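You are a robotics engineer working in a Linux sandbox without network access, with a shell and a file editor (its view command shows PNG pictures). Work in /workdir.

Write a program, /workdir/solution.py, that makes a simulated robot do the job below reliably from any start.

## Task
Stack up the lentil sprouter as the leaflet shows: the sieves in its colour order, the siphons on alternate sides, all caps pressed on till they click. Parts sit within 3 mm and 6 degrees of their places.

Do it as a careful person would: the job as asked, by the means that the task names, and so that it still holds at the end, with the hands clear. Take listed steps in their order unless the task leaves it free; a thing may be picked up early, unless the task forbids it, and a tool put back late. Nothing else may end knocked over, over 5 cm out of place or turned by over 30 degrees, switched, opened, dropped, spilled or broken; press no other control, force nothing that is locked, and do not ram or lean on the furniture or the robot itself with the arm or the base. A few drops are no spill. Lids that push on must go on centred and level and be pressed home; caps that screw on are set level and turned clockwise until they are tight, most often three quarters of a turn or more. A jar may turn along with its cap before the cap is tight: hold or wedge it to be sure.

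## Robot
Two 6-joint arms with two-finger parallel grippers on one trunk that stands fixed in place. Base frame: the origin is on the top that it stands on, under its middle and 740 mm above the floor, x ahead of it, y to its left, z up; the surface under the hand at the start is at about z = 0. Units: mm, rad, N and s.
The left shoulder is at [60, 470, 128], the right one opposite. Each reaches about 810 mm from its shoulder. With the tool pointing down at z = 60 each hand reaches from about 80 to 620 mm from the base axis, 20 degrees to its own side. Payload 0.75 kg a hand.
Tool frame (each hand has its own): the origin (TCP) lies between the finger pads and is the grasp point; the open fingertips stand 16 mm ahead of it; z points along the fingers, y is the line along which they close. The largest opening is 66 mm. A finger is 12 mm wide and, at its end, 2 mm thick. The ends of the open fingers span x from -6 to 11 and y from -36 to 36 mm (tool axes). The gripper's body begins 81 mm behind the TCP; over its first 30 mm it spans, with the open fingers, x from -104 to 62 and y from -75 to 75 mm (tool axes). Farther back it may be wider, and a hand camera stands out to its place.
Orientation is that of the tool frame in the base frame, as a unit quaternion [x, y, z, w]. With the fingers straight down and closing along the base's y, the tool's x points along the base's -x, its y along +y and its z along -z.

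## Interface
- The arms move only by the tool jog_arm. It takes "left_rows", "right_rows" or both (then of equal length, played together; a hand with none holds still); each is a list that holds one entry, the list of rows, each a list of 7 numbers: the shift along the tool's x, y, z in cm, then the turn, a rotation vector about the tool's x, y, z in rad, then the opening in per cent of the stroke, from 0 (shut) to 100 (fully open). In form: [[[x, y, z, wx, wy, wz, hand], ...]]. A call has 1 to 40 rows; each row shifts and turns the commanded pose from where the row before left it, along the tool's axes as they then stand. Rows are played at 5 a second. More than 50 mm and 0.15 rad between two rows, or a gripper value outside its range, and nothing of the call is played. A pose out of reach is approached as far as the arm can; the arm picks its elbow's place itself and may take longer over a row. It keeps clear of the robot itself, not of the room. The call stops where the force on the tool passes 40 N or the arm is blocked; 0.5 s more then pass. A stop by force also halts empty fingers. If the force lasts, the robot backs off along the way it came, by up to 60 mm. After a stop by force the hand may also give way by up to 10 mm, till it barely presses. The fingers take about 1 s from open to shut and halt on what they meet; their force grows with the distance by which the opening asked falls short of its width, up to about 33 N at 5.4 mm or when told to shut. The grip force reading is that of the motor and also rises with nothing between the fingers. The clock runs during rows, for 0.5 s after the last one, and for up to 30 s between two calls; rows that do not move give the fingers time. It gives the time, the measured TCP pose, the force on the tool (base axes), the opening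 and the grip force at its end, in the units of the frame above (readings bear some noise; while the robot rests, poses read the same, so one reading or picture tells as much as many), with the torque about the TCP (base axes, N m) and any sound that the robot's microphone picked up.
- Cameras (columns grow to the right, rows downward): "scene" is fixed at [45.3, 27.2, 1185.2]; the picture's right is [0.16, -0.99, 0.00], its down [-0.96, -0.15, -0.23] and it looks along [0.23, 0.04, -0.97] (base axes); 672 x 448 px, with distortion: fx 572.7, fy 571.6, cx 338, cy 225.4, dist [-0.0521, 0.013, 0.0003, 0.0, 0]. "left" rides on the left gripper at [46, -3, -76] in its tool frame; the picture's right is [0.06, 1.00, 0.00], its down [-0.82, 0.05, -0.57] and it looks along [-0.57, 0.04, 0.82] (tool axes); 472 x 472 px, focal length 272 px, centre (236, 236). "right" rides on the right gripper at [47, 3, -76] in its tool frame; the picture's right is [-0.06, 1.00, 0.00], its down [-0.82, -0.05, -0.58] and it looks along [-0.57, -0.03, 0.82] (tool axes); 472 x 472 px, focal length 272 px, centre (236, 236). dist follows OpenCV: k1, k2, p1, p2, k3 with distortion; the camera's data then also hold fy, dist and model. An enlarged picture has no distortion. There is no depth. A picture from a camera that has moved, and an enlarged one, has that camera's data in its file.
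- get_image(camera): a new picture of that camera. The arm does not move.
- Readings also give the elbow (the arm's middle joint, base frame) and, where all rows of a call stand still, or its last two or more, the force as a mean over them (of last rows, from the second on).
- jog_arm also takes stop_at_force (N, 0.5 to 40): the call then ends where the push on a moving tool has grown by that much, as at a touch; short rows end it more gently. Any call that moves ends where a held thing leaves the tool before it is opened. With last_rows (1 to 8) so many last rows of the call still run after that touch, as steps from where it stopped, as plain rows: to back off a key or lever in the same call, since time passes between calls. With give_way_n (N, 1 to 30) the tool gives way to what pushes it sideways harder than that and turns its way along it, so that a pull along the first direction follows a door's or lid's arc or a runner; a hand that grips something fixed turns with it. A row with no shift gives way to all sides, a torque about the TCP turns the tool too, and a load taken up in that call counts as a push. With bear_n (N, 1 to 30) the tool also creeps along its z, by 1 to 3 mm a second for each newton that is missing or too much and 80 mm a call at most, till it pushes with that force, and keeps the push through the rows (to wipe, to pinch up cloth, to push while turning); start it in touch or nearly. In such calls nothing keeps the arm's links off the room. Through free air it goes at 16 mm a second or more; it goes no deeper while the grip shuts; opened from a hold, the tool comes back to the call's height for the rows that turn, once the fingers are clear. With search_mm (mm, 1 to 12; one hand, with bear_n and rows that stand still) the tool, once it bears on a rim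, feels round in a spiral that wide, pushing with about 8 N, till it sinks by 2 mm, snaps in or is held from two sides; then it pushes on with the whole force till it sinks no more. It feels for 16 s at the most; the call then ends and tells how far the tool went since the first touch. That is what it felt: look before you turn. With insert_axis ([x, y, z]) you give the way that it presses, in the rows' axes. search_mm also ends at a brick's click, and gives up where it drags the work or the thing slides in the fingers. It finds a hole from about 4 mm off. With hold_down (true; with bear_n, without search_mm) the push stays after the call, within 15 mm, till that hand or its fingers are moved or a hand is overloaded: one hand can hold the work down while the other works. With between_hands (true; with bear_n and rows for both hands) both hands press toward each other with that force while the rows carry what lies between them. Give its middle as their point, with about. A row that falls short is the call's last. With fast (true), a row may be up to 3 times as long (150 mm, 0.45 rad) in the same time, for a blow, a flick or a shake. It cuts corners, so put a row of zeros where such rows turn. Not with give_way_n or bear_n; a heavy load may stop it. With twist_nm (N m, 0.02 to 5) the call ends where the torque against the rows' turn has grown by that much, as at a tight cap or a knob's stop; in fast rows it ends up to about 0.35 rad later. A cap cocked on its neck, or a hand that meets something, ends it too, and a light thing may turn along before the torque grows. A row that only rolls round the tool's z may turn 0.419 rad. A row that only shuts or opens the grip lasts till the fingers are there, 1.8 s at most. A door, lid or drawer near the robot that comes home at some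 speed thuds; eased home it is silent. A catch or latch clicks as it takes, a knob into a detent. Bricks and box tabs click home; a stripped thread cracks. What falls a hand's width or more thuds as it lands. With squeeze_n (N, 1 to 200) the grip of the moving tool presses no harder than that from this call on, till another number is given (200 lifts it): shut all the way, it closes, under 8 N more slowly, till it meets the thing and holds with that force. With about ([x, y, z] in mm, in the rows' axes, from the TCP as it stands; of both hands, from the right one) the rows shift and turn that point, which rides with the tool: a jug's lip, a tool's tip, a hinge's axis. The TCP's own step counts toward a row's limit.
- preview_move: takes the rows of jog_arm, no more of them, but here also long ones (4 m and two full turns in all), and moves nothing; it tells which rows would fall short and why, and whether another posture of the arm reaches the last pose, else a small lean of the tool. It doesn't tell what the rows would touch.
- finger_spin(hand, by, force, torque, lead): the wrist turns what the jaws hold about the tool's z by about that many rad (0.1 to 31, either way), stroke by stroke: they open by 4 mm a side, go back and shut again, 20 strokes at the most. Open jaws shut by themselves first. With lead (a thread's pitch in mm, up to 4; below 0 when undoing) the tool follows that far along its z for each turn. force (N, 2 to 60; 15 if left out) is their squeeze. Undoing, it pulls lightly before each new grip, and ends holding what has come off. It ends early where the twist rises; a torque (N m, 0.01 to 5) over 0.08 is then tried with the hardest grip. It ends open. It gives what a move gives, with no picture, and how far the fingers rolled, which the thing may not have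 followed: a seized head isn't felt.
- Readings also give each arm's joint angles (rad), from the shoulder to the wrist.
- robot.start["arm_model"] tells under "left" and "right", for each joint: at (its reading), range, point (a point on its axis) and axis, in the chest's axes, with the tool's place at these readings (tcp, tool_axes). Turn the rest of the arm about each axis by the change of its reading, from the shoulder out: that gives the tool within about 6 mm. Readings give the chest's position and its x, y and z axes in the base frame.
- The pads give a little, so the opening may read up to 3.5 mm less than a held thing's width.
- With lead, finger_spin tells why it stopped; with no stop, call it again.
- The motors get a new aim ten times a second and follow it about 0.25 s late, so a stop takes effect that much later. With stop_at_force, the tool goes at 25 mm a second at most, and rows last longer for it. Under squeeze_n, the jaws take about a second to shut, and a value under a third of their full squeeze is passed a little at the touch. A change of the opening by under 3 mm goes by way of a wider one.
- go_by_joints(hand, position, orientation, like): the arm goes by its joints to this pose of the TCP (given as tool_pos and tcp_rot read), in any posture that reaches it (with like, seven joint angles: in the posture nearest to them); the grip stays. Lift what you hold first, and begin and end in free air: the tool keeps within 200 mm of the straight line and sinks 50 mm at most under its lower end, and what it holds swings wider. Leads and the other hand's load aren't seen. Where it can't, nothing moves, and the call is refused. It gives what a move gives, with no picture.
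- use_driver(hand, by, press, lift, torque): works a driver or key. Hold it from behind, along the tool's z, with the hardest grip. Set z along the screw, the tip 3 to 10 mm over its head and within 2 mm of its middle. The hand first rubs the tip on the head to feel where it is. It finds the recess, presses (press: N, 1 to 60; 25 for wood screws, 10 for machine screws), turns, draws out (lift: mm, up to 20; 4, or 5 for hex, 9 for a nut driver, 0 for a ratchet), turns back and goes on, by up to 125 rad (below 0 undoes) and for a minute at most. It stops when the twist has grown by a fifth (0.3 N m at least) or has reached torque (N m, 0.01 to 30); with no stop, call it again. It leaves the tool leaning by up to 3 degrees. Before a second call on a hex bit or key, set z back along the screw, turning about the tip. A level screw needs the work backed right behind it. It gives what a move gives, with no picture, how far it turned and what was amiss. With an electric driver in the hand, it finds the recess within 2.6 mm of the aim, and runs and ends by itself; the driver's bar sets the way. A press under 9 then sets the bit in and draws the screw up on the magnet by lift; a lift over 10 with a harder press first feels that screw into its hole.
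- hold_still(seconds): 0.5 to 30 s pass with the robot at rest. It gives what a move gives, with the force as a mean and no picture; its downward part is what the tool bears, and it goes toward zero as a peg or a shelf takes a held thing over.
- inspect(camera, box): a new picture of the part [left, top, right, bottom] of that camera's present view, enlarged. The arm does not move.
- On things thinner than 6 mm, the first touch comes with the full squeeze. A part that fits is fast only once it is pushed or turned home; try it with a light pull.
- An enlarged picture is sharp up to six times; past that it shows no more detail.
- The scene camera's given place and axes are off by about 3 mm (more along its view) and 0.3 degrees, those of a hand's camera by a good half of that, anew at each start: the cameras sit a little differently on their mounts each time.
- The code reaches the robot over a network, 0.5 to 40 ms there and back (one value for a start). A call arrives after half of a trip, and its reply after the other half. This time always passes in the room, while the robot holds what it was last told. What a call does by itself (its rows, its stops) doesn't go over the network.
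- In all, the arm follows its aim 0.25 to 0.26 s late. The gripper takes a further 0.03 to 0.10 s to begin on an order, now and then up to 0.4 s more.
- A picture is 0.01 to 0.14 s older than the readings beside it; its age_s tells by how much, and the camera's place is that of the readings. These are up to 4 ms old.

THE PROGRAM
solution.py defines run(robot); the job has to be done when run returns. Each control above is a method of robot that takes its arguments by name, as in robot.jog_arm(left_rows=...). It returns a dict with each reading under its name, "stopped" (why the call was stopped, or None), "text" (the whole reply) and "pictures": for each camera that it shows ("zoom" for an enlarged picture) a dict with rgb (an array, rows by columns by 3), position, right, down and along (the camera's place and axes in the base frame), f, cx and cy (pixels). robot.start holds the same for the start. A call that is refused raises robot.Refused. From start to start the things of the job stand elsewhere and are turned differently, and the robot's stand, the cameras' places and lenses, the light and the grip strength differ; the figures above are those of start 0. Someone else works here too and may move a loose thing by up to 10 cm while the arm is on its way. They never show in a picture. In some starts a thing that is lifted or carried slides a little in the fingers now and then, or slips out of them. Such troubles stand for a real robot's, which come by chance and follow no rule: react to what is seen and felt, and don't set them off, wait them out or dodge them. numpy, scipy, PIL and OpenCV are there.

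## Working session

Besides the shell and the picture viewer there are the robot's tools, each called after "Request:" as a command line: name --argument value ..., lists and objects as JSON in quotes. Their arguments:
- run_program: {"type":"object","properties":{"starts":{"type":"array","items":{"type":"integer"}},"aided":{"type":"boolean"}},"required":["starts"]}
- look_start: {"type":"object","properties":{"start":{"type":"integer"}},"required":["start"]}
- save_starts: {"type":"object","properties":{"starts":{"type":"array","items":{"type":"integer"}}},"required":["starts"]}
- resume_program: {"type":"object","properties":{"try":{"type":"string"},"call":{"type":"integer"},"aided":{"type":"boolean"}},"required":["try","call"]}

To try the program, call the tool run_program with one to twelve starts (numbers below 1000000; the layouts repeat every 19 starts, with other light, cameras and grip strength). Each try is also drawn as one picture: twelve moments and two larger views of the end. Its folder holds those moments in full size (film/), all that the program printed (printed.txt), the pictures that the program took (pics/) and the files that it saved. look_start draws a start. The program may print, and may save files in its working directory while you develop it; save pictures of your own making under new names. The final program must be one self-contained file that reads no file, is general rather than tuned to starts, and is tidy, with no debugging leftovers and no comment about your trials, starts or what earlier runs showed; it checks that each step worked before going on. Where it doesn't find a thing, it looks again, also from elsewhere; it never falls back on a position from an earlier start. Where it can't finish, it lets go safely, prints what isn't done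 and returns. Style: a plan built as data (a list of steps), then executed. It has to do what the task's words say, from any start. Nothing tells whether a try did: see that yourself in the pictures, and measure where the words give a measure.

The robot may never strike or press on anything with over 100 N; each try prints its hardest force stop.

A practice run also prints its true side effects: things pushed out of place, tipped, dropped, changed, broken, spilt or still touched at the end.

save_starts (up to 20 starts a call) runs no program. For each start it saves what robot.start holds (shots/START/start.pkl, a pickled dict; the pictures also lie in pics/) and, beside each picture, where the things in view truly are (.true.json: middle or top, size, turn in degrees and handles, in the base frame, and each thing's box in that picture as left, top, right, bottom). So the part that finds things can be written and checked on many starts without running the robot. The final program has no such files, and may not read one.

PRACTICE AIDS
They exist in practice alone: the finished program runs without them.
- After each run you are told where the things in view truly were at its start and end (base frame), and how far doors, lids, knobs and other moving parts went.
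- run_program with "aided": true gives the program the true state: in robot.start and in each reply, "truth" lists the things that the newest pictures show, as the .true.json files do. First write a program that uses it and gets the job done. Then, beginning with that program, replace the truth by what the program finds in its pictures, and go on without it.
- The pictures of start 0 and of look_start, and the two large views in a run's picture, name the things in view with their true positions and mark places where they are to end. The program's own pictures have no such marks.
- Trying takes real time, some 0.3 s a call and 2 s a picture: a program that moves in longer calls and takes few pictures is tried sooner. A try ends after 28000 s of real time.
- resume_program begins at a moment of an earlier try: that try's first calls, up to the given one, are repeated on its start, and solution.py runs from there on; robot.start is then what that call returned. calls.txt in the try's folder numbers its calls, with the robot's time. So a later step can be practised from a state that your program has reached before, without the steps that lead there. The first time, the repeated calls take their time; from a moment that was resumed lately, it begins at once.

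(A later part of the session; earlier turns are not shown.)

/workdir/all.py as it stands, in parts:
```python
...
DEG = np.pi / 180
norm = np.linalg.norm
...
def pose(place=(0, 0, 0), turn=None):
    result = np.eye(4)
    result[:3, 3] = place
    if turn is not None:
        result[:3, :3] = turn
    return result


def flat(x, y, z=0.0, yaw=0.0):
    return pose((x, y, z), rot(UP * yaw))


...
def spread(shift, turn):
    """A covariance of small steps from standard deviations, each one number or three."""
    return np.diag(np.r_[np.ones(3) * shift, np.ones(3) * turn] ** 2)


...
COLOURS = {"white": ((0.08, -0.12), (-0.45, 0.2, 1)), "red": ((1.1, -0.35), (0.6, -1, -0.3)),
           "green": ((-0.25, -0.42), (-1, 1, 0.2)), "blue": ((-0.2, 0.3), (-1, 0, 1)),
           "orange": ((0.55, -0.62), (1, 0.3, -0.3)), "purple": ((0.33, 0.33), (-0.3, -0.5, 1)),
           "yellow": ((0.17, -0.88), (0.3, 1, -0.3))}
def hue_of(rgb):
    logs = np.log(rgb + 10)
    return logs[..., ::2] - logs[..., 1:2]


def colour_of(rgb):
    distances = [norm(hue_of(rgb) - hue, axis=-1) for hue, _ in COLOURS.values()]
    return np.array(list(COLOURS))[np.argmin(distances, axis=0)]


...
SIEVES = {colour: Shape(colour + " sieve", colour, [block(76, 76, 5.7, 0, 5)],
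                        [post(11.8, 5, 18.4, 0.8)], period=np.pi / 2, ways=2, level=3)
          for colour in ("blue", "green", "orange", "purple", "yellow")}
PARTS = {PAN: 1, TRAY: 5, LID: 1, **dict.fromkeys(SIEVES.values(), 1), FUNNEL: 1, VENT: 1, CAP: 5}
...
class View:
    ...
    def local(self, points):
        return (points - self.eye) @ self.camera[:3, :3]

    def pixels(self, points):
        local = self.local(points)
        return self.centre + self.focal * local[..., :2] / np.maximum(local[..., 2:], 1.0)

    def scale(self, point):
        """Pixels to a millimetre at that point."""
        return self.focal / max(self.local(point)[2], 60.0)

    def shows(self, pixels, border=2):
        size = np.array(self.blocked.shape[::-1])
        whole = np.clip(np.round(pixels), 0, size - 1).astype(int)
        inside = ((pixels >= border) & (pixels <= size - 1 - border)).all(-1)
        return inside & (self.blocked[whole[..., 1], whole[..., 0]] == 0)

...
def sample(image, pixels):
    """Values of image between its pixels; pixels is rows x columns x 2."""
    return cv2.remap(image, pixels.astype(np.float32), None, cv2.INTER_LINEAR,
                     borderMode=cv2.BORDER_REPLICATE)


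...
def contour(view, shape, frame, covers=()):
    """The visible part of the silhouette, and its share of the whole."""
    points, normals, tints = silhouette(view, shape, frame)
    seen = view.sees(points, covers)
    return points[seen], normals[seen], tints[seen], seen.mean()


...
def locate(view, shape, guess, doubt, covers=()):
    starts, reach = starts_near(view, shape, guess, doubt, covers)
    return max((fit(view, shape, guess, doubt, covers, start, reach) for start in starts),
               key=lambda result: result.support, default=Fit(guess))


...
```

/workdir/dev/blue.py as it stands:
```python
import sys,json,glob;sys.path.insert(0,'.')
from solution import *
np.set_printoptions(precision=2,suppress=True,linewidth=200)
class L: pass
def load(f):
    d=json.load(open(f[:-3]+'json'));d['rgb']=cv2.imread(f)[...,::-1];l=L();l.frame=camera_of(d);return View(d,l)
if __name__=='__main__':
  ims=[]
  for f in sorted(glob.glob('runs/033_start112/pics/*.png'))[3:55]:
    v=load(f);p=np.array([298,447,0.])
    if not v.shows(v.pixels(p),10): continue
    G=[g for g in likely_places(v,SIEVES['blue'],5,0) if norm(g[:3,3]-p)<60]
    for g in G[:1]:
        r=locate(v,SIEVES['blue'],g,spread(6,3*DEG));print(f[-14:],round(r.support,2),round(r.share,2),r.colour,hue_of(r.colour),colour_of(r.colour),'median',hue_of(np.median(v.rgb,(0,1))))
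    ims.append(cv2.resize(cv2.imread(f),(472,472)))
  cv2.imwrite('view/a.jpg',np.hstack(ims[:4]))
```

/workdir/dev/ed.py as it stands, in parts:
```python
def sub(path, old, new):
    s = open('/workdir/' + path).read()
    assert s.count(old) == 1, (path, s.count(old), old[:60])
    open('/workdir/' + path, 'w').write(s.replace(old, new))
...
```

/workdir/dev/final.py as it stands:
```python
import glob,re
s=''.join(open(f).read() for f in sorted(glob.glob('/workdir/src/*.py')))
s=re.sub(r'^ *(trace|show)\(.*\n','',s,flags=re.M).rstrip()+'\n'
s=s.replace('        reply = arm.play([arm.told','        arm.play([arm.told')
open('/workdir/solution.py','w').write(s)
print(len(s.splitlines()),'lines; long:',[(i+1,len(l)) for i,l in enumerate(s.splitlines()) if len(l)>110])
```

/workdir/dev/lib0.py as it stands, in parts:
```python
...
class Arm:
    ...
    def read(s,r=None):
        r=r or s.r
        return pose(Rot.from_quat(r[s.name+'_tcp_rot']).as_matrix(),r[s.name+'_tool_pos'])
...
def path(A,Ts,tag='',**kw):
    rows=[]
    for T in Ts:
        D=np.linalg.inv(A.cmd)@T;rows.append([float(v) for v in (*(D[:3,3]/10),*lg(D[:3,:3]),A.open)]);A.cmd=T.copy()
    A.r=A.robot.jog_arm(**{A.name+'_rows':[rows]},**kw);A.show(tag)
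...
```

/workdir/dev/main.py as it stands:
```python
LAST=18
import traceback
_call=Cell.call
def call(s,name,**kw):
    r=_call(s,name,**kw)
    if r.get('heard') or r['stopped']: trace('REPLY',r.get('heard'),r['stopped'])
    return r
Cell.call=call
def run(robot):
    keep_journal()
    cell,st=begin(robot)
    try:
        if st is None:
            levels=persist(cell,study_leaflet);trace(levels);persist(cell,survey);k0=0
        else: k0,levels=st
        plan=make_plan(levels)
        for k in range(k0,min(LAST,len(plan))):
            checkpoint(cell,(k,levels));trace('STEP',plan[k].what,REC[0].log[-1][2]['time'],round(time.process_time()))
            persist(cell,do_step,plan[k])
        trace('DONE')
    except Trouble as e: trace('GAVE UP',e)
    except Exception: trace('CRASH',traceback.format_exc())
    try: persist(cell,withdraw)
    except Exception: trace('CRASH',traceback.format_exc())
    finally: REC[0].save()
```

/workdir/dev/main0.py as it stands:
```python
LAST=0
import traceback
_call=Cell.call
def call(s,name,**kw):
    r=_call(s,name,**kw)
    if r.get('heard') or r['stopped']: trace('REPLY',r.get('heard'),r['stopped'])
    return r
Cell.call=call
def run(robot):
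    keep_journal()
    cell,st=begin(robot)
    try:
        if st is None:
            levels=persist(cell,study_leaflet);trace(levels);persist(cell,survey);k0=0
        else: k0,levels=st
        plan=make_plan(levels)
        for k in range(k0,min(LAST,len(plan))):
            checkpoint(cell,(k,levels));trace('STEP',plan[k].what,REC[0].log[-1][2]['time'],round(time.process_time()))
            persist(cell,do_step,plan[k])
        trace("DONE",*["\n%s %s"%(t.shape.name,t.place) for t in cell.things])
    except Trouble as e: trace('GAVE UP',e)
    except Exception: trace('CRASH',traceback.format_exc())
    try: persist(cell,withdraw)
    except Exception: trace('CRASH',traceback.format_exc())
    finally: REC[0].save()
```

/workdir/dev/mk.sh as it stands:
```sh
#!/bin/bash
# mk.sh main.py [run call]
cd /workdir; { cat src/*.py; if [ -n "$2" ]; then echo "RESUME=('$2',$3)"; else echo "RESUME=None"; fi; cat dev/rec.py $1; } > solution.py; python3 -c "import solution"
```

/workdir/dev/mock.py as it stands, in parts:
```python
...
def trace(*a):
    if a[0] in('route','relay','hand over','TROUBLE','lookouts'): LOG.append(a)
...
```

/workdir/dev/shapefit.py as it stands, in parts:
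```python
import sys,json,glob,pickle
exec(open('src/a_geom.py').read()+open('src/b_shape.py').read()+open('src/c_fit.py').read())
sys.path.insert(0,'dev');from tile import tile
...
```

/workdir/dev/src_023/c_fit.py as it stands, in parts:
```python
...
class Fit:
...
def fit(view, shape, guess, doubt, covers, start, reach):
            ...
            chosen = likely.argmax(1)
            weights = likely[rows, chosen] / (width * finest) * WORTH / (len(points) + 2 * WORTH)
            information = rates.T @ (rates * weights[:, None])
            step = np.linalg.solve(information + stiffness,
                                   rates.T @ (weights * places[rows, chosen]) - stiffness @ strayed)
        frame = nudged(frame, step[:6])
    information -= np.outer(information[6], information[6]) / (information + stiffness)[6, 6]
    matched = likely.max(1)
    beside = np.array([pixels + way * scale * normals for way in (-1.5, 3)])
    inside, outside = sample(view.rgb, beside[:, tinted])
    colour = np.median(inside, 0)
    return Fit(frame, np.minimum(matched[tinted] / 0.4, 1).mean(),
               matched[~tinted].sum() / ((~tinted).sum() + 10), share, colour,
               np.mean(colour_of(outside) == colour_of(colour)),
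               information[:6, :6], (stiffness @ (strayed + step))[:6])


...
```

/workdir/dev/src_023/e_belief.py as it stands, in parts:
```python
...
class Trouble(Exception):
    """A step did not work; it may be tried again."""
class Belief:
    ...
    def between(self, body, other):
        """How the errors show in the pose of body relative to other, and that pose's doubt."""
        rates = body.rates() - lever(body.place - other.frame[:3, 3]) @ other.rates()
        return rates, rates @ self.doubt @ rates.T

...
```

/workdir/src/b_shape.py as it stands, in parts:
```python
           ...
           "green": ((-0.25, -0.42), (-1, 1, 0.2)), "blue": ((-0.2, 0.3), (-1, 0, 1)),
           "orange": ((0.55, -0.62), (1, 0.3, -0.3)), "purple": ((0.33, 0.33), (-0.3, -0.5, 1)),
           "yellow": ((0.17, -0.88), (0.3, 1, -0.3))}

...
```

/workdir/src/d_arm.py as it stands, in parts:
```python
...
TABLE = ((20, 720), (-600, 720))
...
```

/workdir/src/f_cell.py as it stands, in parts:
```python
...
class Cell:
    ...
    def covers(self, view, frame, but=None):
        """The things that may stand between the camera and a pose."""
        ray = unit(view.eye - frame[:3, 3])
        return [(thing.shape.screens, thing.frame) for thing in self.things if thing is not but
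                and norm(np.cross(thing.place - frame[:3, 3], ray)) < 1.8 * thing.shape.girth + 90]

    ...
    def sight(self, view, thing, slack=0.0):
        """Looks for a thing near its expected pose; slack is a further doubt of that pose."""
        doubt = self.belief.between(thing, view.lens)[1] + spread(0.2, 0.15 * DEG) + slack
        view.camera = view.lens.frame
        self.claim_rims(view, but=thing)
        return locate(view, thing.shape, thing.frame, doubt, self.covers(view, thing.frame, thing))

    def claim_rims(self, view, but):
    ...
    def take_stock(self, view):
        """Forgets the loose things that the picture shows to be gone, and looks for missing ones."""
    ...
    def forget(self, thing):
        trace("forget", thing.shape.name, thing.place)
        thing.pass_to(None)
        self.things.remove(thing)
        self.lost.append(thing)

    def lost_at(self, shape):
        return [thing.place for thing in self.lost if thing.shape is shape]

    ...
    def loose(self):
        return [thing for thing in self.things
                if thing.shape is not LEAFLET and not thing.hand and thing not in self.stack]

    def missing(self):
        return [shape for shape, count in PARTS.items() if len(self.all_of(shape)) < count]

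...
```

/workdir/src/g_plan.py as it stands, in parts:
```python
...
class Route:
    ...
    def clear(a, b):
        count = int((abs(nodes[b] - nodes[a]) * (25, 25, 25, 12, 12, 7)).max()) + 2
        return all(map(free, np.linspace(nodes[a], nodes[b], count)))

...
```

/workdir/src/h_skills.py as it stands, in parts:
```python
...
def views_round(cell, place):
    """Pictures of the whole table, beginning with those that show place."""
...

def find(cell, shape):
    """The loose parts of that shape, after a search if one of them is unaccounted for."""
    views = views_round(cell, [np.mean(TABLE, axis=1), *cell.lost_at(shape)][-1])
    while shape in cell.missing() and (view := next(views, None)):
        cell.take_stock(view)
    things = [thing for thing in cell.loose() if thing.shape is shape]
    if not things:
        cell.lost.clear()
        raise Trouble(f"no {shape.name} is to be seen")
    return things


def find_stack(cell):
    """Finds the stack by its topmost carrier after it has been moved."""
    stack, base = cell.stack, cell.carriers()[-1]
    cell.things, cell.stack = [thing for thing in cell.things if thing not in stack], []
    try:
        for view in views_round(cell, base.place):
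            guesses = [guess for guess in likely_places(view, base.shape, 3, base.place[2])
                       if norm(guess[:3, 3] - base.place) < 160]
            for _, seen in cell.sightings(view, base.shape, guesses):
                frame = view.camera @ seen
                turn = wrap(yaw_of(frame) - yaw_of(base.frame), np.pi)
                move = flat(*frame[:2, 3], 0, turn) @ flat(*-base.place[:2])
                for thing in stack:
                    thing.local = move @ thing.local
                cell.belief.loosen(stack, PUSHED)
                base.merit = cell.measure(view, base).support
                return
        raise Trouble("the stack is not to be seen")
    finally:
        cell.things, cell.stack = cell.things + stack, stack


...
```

```bash
cd /workdir && cut -c1-200 runs/034_start112/trace.txt
```

```text
[5] add leaflet [589.   159.88 131.45]
[15] [('green', np.True_), ('orange', np.False_), ('blue', np.True_), ('yellow', np.False_), ('purple', np.True_)]
[21] add siphon cap [282.12 255.31   0.  ]
[21] add siphon cap [240.08 139.92   0.  ]
[21] add siphon cap [290.5   70.46  -0.  ]
[21] add siphon cap [185.9  128.93   0.  ]
[21] add vent cap [247.84  89.94   0.  ]
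[21] add funnel [242.82 -29.71  -0.  ]
[21] add drip pan [380.54 -15.26   0.  ]
[21] add tray [ 311.75 -188.04    0.  ]
[21] add tray [ 495.89 -220.14    0.  ]
[21] add lid [ 594.6  -318.02    0.  ]
[21] add tray [ 428.32 -367.34    0.  ]
[21] add yellow sieve [457.   392.17   0.  ]
[21] add tray [ 182.67 -277.74    0.  ]
[21] add purple sieve [283.51 422.13   0.  ]
[21] add tray [ 249.81 -424.77    0.  ]
[24] add green sieve [349.99 171.41   0.  ]
[24] stock H yello 0.97/0.72 sipho 1.00/1.00 sipho 1.00/1.00 vent  0.76/1.00 green 1.00/1.00
[26] stock H tray 1.00/1.00 drip  1.00/0.94 funne 0.85/0.66
[28] add siphon cap [125.15 154.9    0.  ]
[28] add orange sieve [ 92.03 -79.62   0.  ]
[28] stock H sipho 0.89/1.00 sipho 1.00/1.00 sipho 1.00/1.00 vent  1.00/1.00 sipho 1.00/1.00 orang 1.00/0.83
[30] stock H yello 0.98/0.98
[33] stock H tray 1.00/0.91 tray 0.95/0.80 tray 0.89/0.71 funne 0.85/0.76
[35] stock H drip  1.00/0.79 green 1.00/0.92 sipho 1.00/1.00 sipho 1.00/1.00 vent  1.00/1.00 sipho 1.00/0.62
[37] stock H tray 0.86/0.70 orang 1.00/1.00
[39] stock H tray 0.99/1.00 lid 0.92/0.97
[41] stock H tray 1.00/1.00 tray 1.00/1.00 tray 0.99/0.61 lid 1.00/1.00
[43] stock H tray 0.99/1.00 green 1.00/1.00 orang 1.00/1.00 funne 0.96/1.00 sipho 1.00/1.00 sipho 1.00/1.00 sipho 1.00/1.00 sipho 1.00/1.00 vent  0.97/1.00 sipho 1.00/1.00
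[45] stock H tray 0.97/0.77 orang 1.00/1.00 sipho 1.00/1.00 sipho 1.00/1.00 vent  0.97/1.00 sipho 1.00/1.00
[47] stock H tray 0.99/1.00 tray 0.99/0.95 drip  1.00/0.75
[49] stock H tray 1.00/0.78
[51] stock H tray 0.99/0.70
[53] stock H tray 0.99/0.97 tray 1.00/0.68 lid 0.92/0.74 funne 0.83/0.70 sipho 1.00/0.94
[55] stock H green 1.00/1.00 funne 0.94/1.00 orang 1.00/0.84 sipho 1.00/1.00 sipho 1.00/1.00 sipho 1.00/1.00 sipho 1.00/1.00 vent  0.90/1.00 sipho 1.00/1.00
[57] stock H drip  0.99/0.94 green 1.00/1.00 funne 1.00/0.60 sipho 1.00/1.00 sipho 1.00/1.00 sipho 1.00/1.00 sipho 1.00/1.00 vent  0.99/1.00 sipho 1.00/1.00
[59] stock H tray 0.98/0.78 lid 0.94/0.89
[61] stock H lid 1.00/0.91
[63] stock H
[65] stock H
[67] stock H green 1.00/1.00 sipho 1.00/1.00 sipho 1.00/1.00
[70] stock H yello 1.00/1.00 purpl 1.00/1.00
[72] stock H tray 0.89/0.73 orang 1.00/1.00 funne 0.96/1.00 purpl 1.00/0.58 sipho 1.00/1.00 sipho 0.98/1.00 sipho 0.99/1.00 sipho 1.00/1.00 vent  0.89/1.00 sipho 0.94/1.00
[74] stock H tray 1.00/1.00 drip  1.00/0.81 yello 0.90/1.00 green 1.00/1.00 sipho 1.00/1.00 sipho 1.00/1.00 sipho 1.00/1.00 sipho 1.00/1.00 sipho 1.00/0.67
[76] stock H yello 1.00/0.92 purpl 1.00/0.85 sipho 1.00/1.00
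[78] stock H yello 1.00/1.00
[80] stock H green 1.00/1.00 yello 0.97/0.61 sipho 1.00/1.00 vent  0.78/1.00
[82] stock H tray 1.00/1.00 tray 1.00/1.00 funne 0.89/1.00 green 1.00/0.65 sipho 1.00/1.00 sipho 1.00/1.00 vent  0.85/1.00 sipho 1.00/0.76
[84] stock H tray 1.00/1.00 drip  0.99/1.00 tray 1.00/0.73 funne 0.93/1.00 orang 1.00/0.85
[86] stock H drip  1.00/0.66
[88] stock H
[90] stock H
[92] stock H
[94] stock H tray 1.00/1.00 tray 0.94/0.98 tray 1.00/0.94
[94] DONE 
leaflet [591.53 158.29 137.24] 
siphon cap [284.49 269.8   -0.17] 
siphon cap [240.98 149.31  -0.11] 
siphon cap [292.24  77.16  -0.07] 
siphon cap [185.55 137.36  -0.11] 
vent cap [248.31  96.06   0.04] 
funnel [243.4  -25.62  -0.28] 
drip pan [383.16 -12.23  -0.03] 
tray [ 312.23 -188.9     0.  ] 
tray [ 498.93 -221.45   -0.05] 
lid [ 596.43 -322.43    0.05] 
tray [ 428.6  -372.06    0.13] 
yellow sieve [461.19 403.16   0.03] 
tray [ 182.   -279.94    0.13] 
purple sieve [285.65 434.57   0.05] 
tray [ 248.76 -429.13    0.03] 
green sieve [351.57 176.3    0.17] 
siphon cap [125.08 157.15  -0.15] 
orange sieve [ 95.38 -74.51   0.33]
```

```bash
cd /workdir && python3 dev/final.py && cat > dev/col.py <<'E'
from blue import *
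import pickle,os
from multiprocessing import Pool
def job(run):
    cv2.setNumThreads(1)
    s=int(run.split('start')[1]);out=[]
    for f in sorted(glob.glob(run+'/pics/*.png'))[3:24]:
        v=load(f)
        for name,c,yaw in TRUTH[s%19]:
            shape=[p for p in PARTS if p.name in name.replace(' seed','')][0]
            p=np.array([*c[:2],0.])
            if not v.shows(v.pixels(p),10) or v.scale(p)<.6 or v.local(p)[2]<60: continue
            r=locate(v,shape,flat(*p,yaw*DEG),spread((20,20,4),(.02,.02,.06)))
            if r.support<.8 or r.share<.6: continue
            pts,n,t,_=contour(v,shape,r.pose);k=t.any(1);px=v.pixels(pts)[k];n=n[k];sc=v.scale(p)
            C=np.median(sample(v.rgb,np.array([px-d*sc*n for d in (1.5,2.5,3.5,4.5)])),1)
            out.append((f,shape.name,shape.colour,sc,r.support,norm(r.pose[:3,3]-p),C))
    return out
TRUTH={}
for f in sorted(glob.glob('runs/0[12]*/log.pkl')):
    s=int(f.split('start')[1].split('/')[0])
    try: Lg=pickle.load(open(f,'rb'))
    except Exception: continue
    if not isinstance(Lg[0],tuple) or Lg[0][2].get('time',1)>0.5: continue
    D=TRUTH.setdefault(s%19,[])
    if len(D)>=19: continue
    for n,k,r in Lg[:40]:
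        for t in r.get('truth') or []:
            if 'leaflet' not in t['name'] and t['centre'][2]<23 and all(norm(np.subtract(t['centre'],c))>15 for _,c,_ in D): D.append((t['name'],t['centre'],t.get('turn',t.get('yaw'))))
if __name__=='__main__':
    print({k:len(v) for k,v in TRUTH.items()},TRUTH[0][0])
    runs=sorted(glob.glob('runs/033*')+glob.glob('runs/028*')+glob.glob('runs/026*')+glob.glob('runs/023*')+glob.glob('runs/022*'))
    pickle.dump(sum(Pool(2).map(job,runs),[]),open('/tmp/col.pkl','wb'))
E
time OMP_NUM_THREADS=1 OPENBLAS_NUM_THREADS=1 python3 dev/col.py
```

```text
2050 lines; long: []Traceback (most recent call last):
  File "/workdir/dev/col.py", line 24, in <module>
    if not isinstance(Lg[0],tuple) or Lg[0][2].get('time',1)>0.5: continue
                                      ^^^^^^^^^^^^
AttributeError: 'numpy.ndarray' object has no attribute 'get'

real	0m0.523s
user	0m0.377s
sys	0m0.078s
```

```bash
cd /workdir && sed -i "s#runs/0\[12\]\*/log.pkl#runs/02*/log.pkl#" dev/col.py && time OMP_NUM_THREADS=1 OPENBLAS_NUM_THREADS=1 python3 dev/col.py
```

```text
Traceback (most recent call last):
  File "/workdir/dev/col.py", line 31, in <module>
    print({k:len(v) for k,v in TRUTH.items()},TRUTH[0][0])
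                                              ~~~~~~~~^^^
IndexError: list index out of range

real	0m2.183s
user	0m1.992s
sys	0m0.067s
```

```bash
cd /workdir && python3 - <<'E'
import pickle,glob
for f in sorted(glob.glob('runs/0[12]*/log.pkl')):
    try:
        L=pickle.load(open(f,'rb'));print(f[5:-8],int(f.split('start')[1].split('/')[0])%19,sum('truth' in r for _,_,r in L),end=' | ')
    except Exception as e: pass
L=pickle.load(open('runs/028_start97/log.pkl','rb'));print(L[0][2]['truth'][0])
E
ls shots/0/pics
```

```text
013_start0 0 48 | 013_start11 11 46 | 013_start12 12 46 | 013_start13 13 44 | 013_start14 14 46 | 013_start15 15 49 | 013_start16 16 45 | 013_start5 5 46 | 013_start6 6 46 | 014_start1 1 46 | 014_start19 0 46 | 014_start21 2 49 | 014_start24 5 47 | 014_start25 6 45 | 014_start30 11 46 | 014_start31 12 41 | 014_start32 13 48 | 014_start33 14 43 | 014_start34 15 45 | 014_start35 16 44 | 015_start0 0 119 | 015_start11 11 125 | 015_start16 16 154 | 015_start32 13 134 | 015_start5 5 124 | 016_start1 1 415 | 016_start11 11 419 | 016_start16 16 448 | 016_start32 13 414 | 016_start5 5 411 | 017_start0 0 372 | 017_start11 11 498 | 017_start12 12 105 | 017_start13 13 697 | 017_start14 14 117 | 017_start16 16 789 | 017_start2 2 635 | 017_start5 5 236 | 017_start6 6 668 | 018_start1 1 129 | 018_start11 11 190 | 018_start12 12 186 | 018_start14 14 207 | 018_start2 2 242 | 018_start3 3 189 | 018_start4 4 237 | 018_start5 5 201 | 018_start7 7 245 | 019_start39 1 576 | 019_start4 4 484 | 019_start40 2 590 | 019_start41 3 569 | 019_start45 7 609 | 019_start46 8 805 | 019_start47 9 635 | 019_start48 10 595 | 019_start55 17 632 | 021_start57 0 580 | 021_start62 5 597 | 021_start63 6 603 | 021_start68 11 765 | 021_start69 12 531 | 021_start70 13 571 | 021_start71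 14 691 | 021_start72 15 1383 | 021_start73 16 540 | 021_start75 18 541 | 022_start58 1 534 | 022_start59 2 523 | 022_start60 3 507 | 022_start61 4 534 | 022_start64 7 570 | 022_start65 8 520 | 022_start66 9 542 | 022_start67 10 541 | 022_start72 15 531 | 022_start74 17 555 | 026_start86 10 556 | 026_start87 11 641 | 026_start88 12 542 | 026_start89 13 564 | 026_start90 14 603 | 026_start91 15 543 | 026_start92 16 555 | 026_start93 17 587 | 026_start94 18 566 | 027_start74 17 171 | 028_start100 5 532 | 028_start101 6 536 | 028_start102 7 524 | 028_start103 8 522 | 028_start104 9 516 | 028_start105 10 523 | 028_start87 11 578 | 028_start95 0 543 | 028_start96 1 521 | 028_start97 2 561 | 028_start98 3 513 | 028_start99 4 533 | {'name': 'drip pan', 'centre': [393.0, -1.0, 20.0], 'size': [140.0, 105.0, 40.0], 'yaw': -90.0, 'tilt': 0, 'foot_top_z': [0.0, 40.0]}
000_left.json
000_left.png
000_right.json
000_right.png
000_scene.json
000_scene.png
```

```bash
cd /workdir && python3 - <<'E'
s=open('dev/col.py').read()
s=s.replace("if not isinstance(Lg[0],tuple) or Lg[0][2].get('time',1)>0.5: continue","if '027' in f: continue").replace("t['centre'][2]<23","t['centre'][2]<23").replace("TRUTH[0][0]","0")
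open('dev/col.py','w').write(s)
import pickle
L=pickle.load(open('runs/028_start95/log.pkl','rb'));print([(n,len(r.get('truth') or [])) for n,k,r in L[:40]])
E
ls shots/0; time OMP_NUM_THREADS=1 OPENBLAS_NUM_THREADS=1 python3 dev/col.py
```

```text
[('start', 0), ('go_by_joints', 0), ('jog_arm', 0), ('go_by_joints', 0), ('jog_arm', 0), ('inspect', 0), ('inspect', 0), ('inspect', 0), ('inspect', 0), ('inspect', 0), ('inspect', 0), ('inspect', 0), ('inspect', 0), ('inspect', 0), ('jog_arm', 0), ('get_image', 0), ('jog_arm', 0), ('get_image', 0), ('jog_arm', 0), ('get_image', 0), ('jog_arm', 0), ('get_image', 0), ('jog_arm', 0), ('jog_arm', 0), ('get_image', 0), ('jog_arm', 0), ('get_image', 0), ('jog_arm', 0), ('get_image', 0), ('jog_arm', 0), ('get_image', 0), ('hold_still', 0), ('jog_arm', 0), ('get_image', 0), ('jog_arm', 0), ('get_image', 0), ('jog_arm', 0), ('jog_arm', 0), ('jog_arm', 0), ('jog_arm', 0)]
pics
start.pkl
{0: 0, 5: 16, 6: 0, 11: 0, 12: 0, 13: 0, 14: 0, 15: 0, 16: 0, 18: 17, 1: 18, 2: 17, 3: 17, 4: 18, 7: 17, 8: 16, 9: 17, 10: 20, 17: 17} 0
real	2m42.571s
user	4m47.270s
sys	0m10.948s
```

```bash
cd /workdir && cat > dev/col2.py <<'E'
from blue import *
import pickle,collections
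D=pickle.load(open('/tmp/col.pkl','rb'));print(len(D))
H=np.array([h for h,_ in COLOURS.values()]);N=list(COLOURS)
def margin(c,name):
    d=norm(hue_of(c)-H,axis=1);i=N.index(name);return np.delete(d,i).min()-d[i]
for shape in PARTS:
  for lo,hi in((.6,.8),(.8,1.1),(1.1,9)):
    R=[d for d in D if d[1]==shape.name and lo<d[3]<hi and d[5]<45]
    if not R: continue
    print(shape.name,lo,len(R),*[str(dict(collections.Counter(str(colour_of(d[6][k]))[:3] for d in R if colour_of(d[6][k])!=shape.colour))) for k in range(4)],np.percentile([margin(d[6][1],shape.colour) for d in R],[1,5,50]))
E
python3 dev/col2.py
```

```text
2563
drip pan 0.6 59 {} {} {} {} [0.15 0.2  0.32]
drip pan 0.8 94 {} {} {} {} [0.18 0.26 0.35]
drip pan 1.1 42 {} {} {} {} [0.29 0.3  0.36]
tray 0.6 175 {} {} {} {} [0.26 0.28 0.37]
tray 0.8 411 {} {} {} {} [0.25 0.28 0.37]
tray 1.1 105 {} {} {} {} [0.28 0.29 0.37]
lid 0.6 35 {} {} {} {} [0.37 0.38 0.44]
lid 0.8 68 {'whi': 1} {} {} {} [0.28 0.34 0.43]
lid 1.1 11 {} {} {} {} [0.29 0.31 0.41]
blue sieve 0.6 15 {'pur': 2} {} {} {} [0.06 0.17 0.45]
blue sieve 0.8 59 {'pur': 1} {} {} {} [0.37 0.43 0.49]
blue sieve 1.1 17 {'pur': 1} {} {} {} [0.4  0.44 0.49]
green sieve 0.6 40 {'yel': 6} {'yel': 1} {'yel': 1} {'yel': 1} [-0.32  0.15  0.4 ]
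green sieve 0.8 106 {'yel': 2} {} {} {} [0.28 0.29 0.42]
green sieve 1.1 29 {} {} {} {} [0.33 0.35 0.41]
orange sieve 0.6 58 {} {} {} {} [0.16 0.19 0.31]
orange sieve 0.8 91 {'whi': 1} {} {} {} [0.09 0.12 0.27]
orange sieve 1.1 48 {} {} {} {} [0.08 0.09 0.19]
purple sieve 0.6 24 {} {} {} {} [0.29 0.39 0.45]
purple sieve 0.8 52 {} {} {} {} [0.27 0.35 0.42]
purple sieve 1.1 23 {} {} {} {} [0.34 0.37 0.41]
yellow sieve 0.6 69 {} {} {} {} [0.3  0.33 0.4 ]
yellow sieve 0.8 65 {} {} {} {} [0.29 0.3  0.36]
yellow sieve 1.1 40 {} {} {} {} [0.3  0.31 0.35]
funnel 0.6 32 {} {} {} {} [0.34 0.35 0.41]
funnel 0.8 73 {} {} {} {} [0.24 0.31 0.38]
funnel 1.1 18 {} {} {} {} [0.35 0.35 0.39]
siphon cap 0.6 155 {'whi': 3, 'ora': 12} {'whi': 2, 'pur': 1, 'ora': 1} {'whi': 2, 'pur': 2} {'whi': 2, 'pur': 2} [-0.41  0.11  0.56]
siphon cap 0.8 326 {'whi': 2, 'ora': 5} {'whi': 3, 'pur': 2} {'whi': 3, 'pur': 6, 'ora': 1} {'whi': 3, 'pur': 7} [-0.09  0.18  0.58]
siphon cap 1.1 106 {} {} {'pur': 1} {'pur': 1} [0.19 0.34 0.58]
```

```bash
cd /workdir && cp /tmp/col.pkl /tmp/col_far.pkl && sed -e 's/\[3:24\]/[24:]/' -e 's/v.scale(p)<.6 or/v.scale(p)<1.3 or "sieve" not in name or/' -e 's/r.share<.6/r.share<.3/' -e 's/(1.5,2.5,3.5,4.5)/(1.5,3,3.5,4.5)/' dev/col.py > dev/col3.py && time OMP_NUM_THREADS=1 OPENBLAS_NUM_THREADS=1 python3 dev/col3.py && python3 dev/col2.py && python3 - <<'E'
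import sys;sys.path.insert(0,'dev')
from blue import *
import pickle
for f in('/tmp/col.pkl','/tmp/col_far.pkl'):
  D=pickle.load(open(f,'rb'))
  for c in SIEVES:
    h=np.array([hue_of(d[6][1]) for d in D if d[1]==c+' sieve' and d[5]<45]);print(c,COLOURS[c][0],len(h),*np.percentile(h,[0,5,50,95,100],axis=0).T)
E
```

```text
{0: 0, 5: 16, 6: 0, 11: 0, 12: 0, 13: 0, 14: 0, 15: 0, 16: 0, 18: 17, 1: 18, 2: 17, 3: 17, 4: 18, 7: 17, 8: 16, 9: 17, 10: 20, 17: 17} 0
409
blue sieve 1.1 62 {} {} {} {} [0.42 0.46 0.49]
green sieve 1.1 80 {} {} {} {} [0.3  0.35 0.44]
orange sieve 1.1 80 {} {} {} {} [0.06 0.08 0.26]
purple sieve 1.1 58 {} {} {} {} [0.35 0.36 0.44]
yellow sieve 1.1 129 {} {} {} {} [0.26 0.28 0.35]
blue (-0.2, 0.3) 62 [-0.48 -0.4  -0.29 -0.21 -0.15] [0.26 0.28 0.38 0.44 0.5 ]
green (-0.25, -0.42) 80 [-0.56 -0.53 -0.46 -0.36 -0.29] [-0.73 -0.64 -0.55 -0.45 -0.41]
orange (0.55, -0.62) 80 [0.57 0.58 0.66 0.72 0.79] [-1.04 -1.02 -0.83 -0.72 -0.7 ]
purple (0.33, 0.33) 58 [0.27 0.27 0.36 0.4  0.45] [0.26 0.34 0.45 0.52 0.57]
yellow (0.17, -0.88) 129 [0.02 0.15 0.21 0.3  0.35] [-1.48 -1.36 -1.18 -1.01 -0.9 ]
blue (-0.2, 0.3) 91 [-0.45 -0.43 -0.32 -0.12  0.04] [0.19 0.25 0.42 0.47 0.52]
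green (-0.25, -0.42) 175 [-0.67 -0.61 -0.47 -0.3   0.15] [-1.01 -0.73 -0.59 -0.42 -0.34]
orange (0.55, -0.62) 197 [0.34 0.46 0.59 0.68 0.73] [-1.04 -1.01 -0.74 -0.38 -0.3 ]
purple (0.33, 0.33) 99 [0.19 0.28 0.4  0.5  0.51] [0.19 0.34 0.51 0.62 0.68]
yellow (0.17, -0.88) 174 [0.01 0.15 0.19 0.26 0.3 ] [-1.44 -1.37 -1.12 -0.9  -0.84]
real	1m25.445s
user	2m16.376s
sys	0m8.402s
```

```bash
cd /workdir && cat > /tmp/e.py <<'E'
import sys;sys.path.insert(0,'dev')
from ed import *
sub('src/b_shape.py','"orange": ((0.55, -0.62)','"orange": ((0.6, -0.72)')
sub('src/b_shape.py','"yellow": ((0.17, -0.88)','"yellow": ((0.2, -1.05)')
sub('src/c_fit.py','for way in (-1.5, 3)','for way in (-3, 3)')
sub('src/f_cell.py',"""        return locate(view, thing.shape, thing.frame, doubt, self.covers(view, thing.frame, thing))
""","""        found = locate(view, thing.shape, thing.frame, doubt, self.covers(view, thing.frame, thing))
        another_sieve = found.support and thing.shape in SIEVES.values() and thing in self.loose() \\
            and colour_of(found.colour) != thing.shape.colour
        return Fit(thing.frame) if another_sieve else found
""")
between('src/h_skills.py','def find(cell, shape):','def find_stack','''def search(cell, shapes):
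    """Looks round, first where one was last seen, till no part of these shapes is missing."""
    views = views_round(cell, [np.mean(TABLE, axis=1), *cell.lost_at(shapes[0])][-1])
    while set(shapes) & set(cell.missing()) and (view := next(views, None)):
        cell.take_stock(view)


def find(cell, shape):
    """The loose parts of that shape.

    If there seems to be none, it may have been taken for another part, so all are sought anew.
    """
    def found():
        return [thing for thing in cell.loose() if thing.shape is shape]

    search(cell, [shape])
    if not found():
        for thing in cell.loose():
            cell.forget(thing)
        cell.lost.clear()
        search(cell, list(PARTS))
    if not found():
        raise Trouble(f"no {shape.name} is to be seen")
    return found()


''')
E
python3 /tmp/e.py; cat src/e_belief.py | sed -n 1,87p; grep -n "COLOURS\|colour_of" src/*.py
```

```text
# ---------------------------------------------------------------- what is believed

class Trouble(Exception):
    """A step did not work; it may be tried again."""


class Belief:
    """One Kalman filter over the errors of the arms, the cameras and the things."""

    def __init__(self):
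        self.doubt = np.zeros((0, 0))
        self.members = []

    def enrol(self, member, doubt):
        self.members.append(member)
        self.doubt = block_diag(self.doubt, doubt)
        return np.arange(len(self.doubt) - len(doubt), len(self.doubt))

    def fade(self, slot, kept, fresh):
        self.doubt[slot] *= kept
        self.doubt[:, slot] *= kept
        self.doubt[np.ix_(slot, slot)] += (1 - kept ** 2) * fresh

    def loosen(self, bodies, doubt):
        """Allows that these bodies have moved as one, about the place of the first."""
        rates = np.zeros((len(self.doubt), 6))
        for body in bodies:
            rates[body.slot] = lever(body.local[:3, 3] - bodies[0].local[:3, 3])
        self.doubt += rates @ doubt @ rates.T

    def between(self, body, other):
        """How the errors show in the pose of body relative to other, and that pose's doubt."""
        rates = body.rates() - lever(body.place - other.frame[:3, 3]) @ other.rates()
        return rates, rates @ self.doubt @ rates.T

    def absorb(self, rates, step, information, pull):
        """Takes in a fit that lay step away from what was expected; far ones count less."""
        noise = spread(0.15 + 0.05 * norm(step[:3]), 0.1 * DEG + 0.05 * norm(step[3:]))
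        gain = self.doubt @ rates.T @ inv(np.eye(6) + information @ (rates @ self.doubt @ rates.T + noise))
        change = gain @ (information @ step + pull)
        self.doubt -= gain @ information @ rates @ self.doubt
        self.doubt = (self.doubt + self.doubt.T) / 2
        for member in self.members:
            member.correct(change[member.slot])

    def tie(self, body, other, seat, play):
        """Takes in that body has the pose seat on other, but for some play."""
        self.absorb(self.between(body, other)[0], offset(other.frame @ seat, body.frame), inv(play), 0)


class Body:
    """Something with a pose, in the room or riding on a hand."""

    def __init__(self, belief, local, doubt, hand=None, shape=None):
        self.belief, self.local, self.hand, self.shape = belief, local, hand, shape
        self.slot = belief.enrol(self, doubt)
        self.merit = 0.0        # how well it has matched its shape
        self.facing = 0.0       # how sure it is that its ends are not mixed up

    @property
    def frame(self):
        return self.hand.frame @ self.local if self.hand else self.local

    @property
    def place(self):
        return self.frame[:3, 3]

    def rates(self):
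        if self.hand is None:
            return np.eye(6, len(self.belief.doubt), self.slot[0])
        tool = self.hand.frame
        rates = lever(self.place - tool[:3, 3]) @ self.hand.rates()
        rates[:, self.slot] = twice(tool)
        return rates

    def correct(self, step):
        self.local = nudged(self.local, step)

    def pass_to(self, hand):
        """From now on it rides on that hand or, with None, rests in the room."""
        frame, change = self.frame, np.eye(len(self.belief.doubt))
        change[self.slot] = (twice(hand.frame).T @ self.belief.between(self, hand)[0] if hand
                             else self.rates())
        self.belief.doubt = change @ self.belief.doubt @ change.T
        self.hand, self.local = hand, inv(hand.frame) @ frame if hand else frame


src/b_shape.py:104:COLOURS = {"white": ((0.08, -0.12), (-0.45, 0.2, 1)), "red": ((1.1, -0.35), (0.6, -1, -0.3)),
src/b_shape.py:115:def colour_of(rgb):
src/b_shape.py:116:    distances = [norm(hue_of(rgb) - hue, axis=-1) for hue, _ in COLOURS.values()]
src/b_shape.py:117:    return np.array(list(COLOURS))[np.argmin(distances, axis=0)]
src/b_shape.py:144:        (red, blue), tint = COLOURS[self.colour]
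src/c_fit.py:173:               np.mean(colour_of(outside) == colour_of(colour)),
src/f_cell.py:129:            and colour_of(found.colour) != thing.shape.colour
src/f_cell.py:231:            if merit > shape.likeness and colour_of(found.colour) == shape.colour and not part_of_another:
src/f_cell.py:280:    colour = max(SIEVES, key=lambda name: hue @ unit(np.subtract(COLOURS[name][0], COLOURS["white"][0])))
```

```bash
cd /workdir && bash dev/mk.sh dev/main0.py && cat > dev/surv.py <<'E'
# compare survey results with the other surveys of the same layout
import glob,re,sys,numpy as np,collections
def read(f):
    out=[]
    for l in open(f):
        if 'STEP' in l or 'DONE' in l: break
        m=re.match(r'\[\d+\] (add|forget) (.*?) \[(.*)\]',l)
        if m and m[2]!='leaflet':
            p=np.array(m[3].split(),float)
            if m[1]=='add': out.append((m[2],p))
            else: out.pop(min(range(len(out)),key=lambda i:np.linalg.norm(out[i][1]-p)+1e3*(out[i][0]!=m[2])))
    return out
ref=collections.defaultdict(list)
num=lambda f:int(f.split('start')[1].split('/')[0])
for f in glob.glob('runs/02[1268]*/trace.txt'): ref[num(f)%19]+=read(f)
for r in sys.argv[1:]:
  for f in sorted(glob.glob(f'runs/{r}*/trace.txt')):
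    R=read(f);t=open(f).read()
    odd=[(n,p) for n,p in R if not any(n==m and np.linalg.norm(p-q)<40 for m,q in ref[num(f)%19])]
    print(num(f),num(f)%19,len(R),'views',t.count('stock'),'leaflet ok' if "('green', np.True_), ('orange', np.False_), ('blue', np.True_), ('yellow', np.False_), ('purple', np.True_)" in t else 'LEAFLET?',odd,re.findall(r'(?:forget|TROUBLE|GAVE|CRASH).*',t))
E
```

```text
(no output)
```

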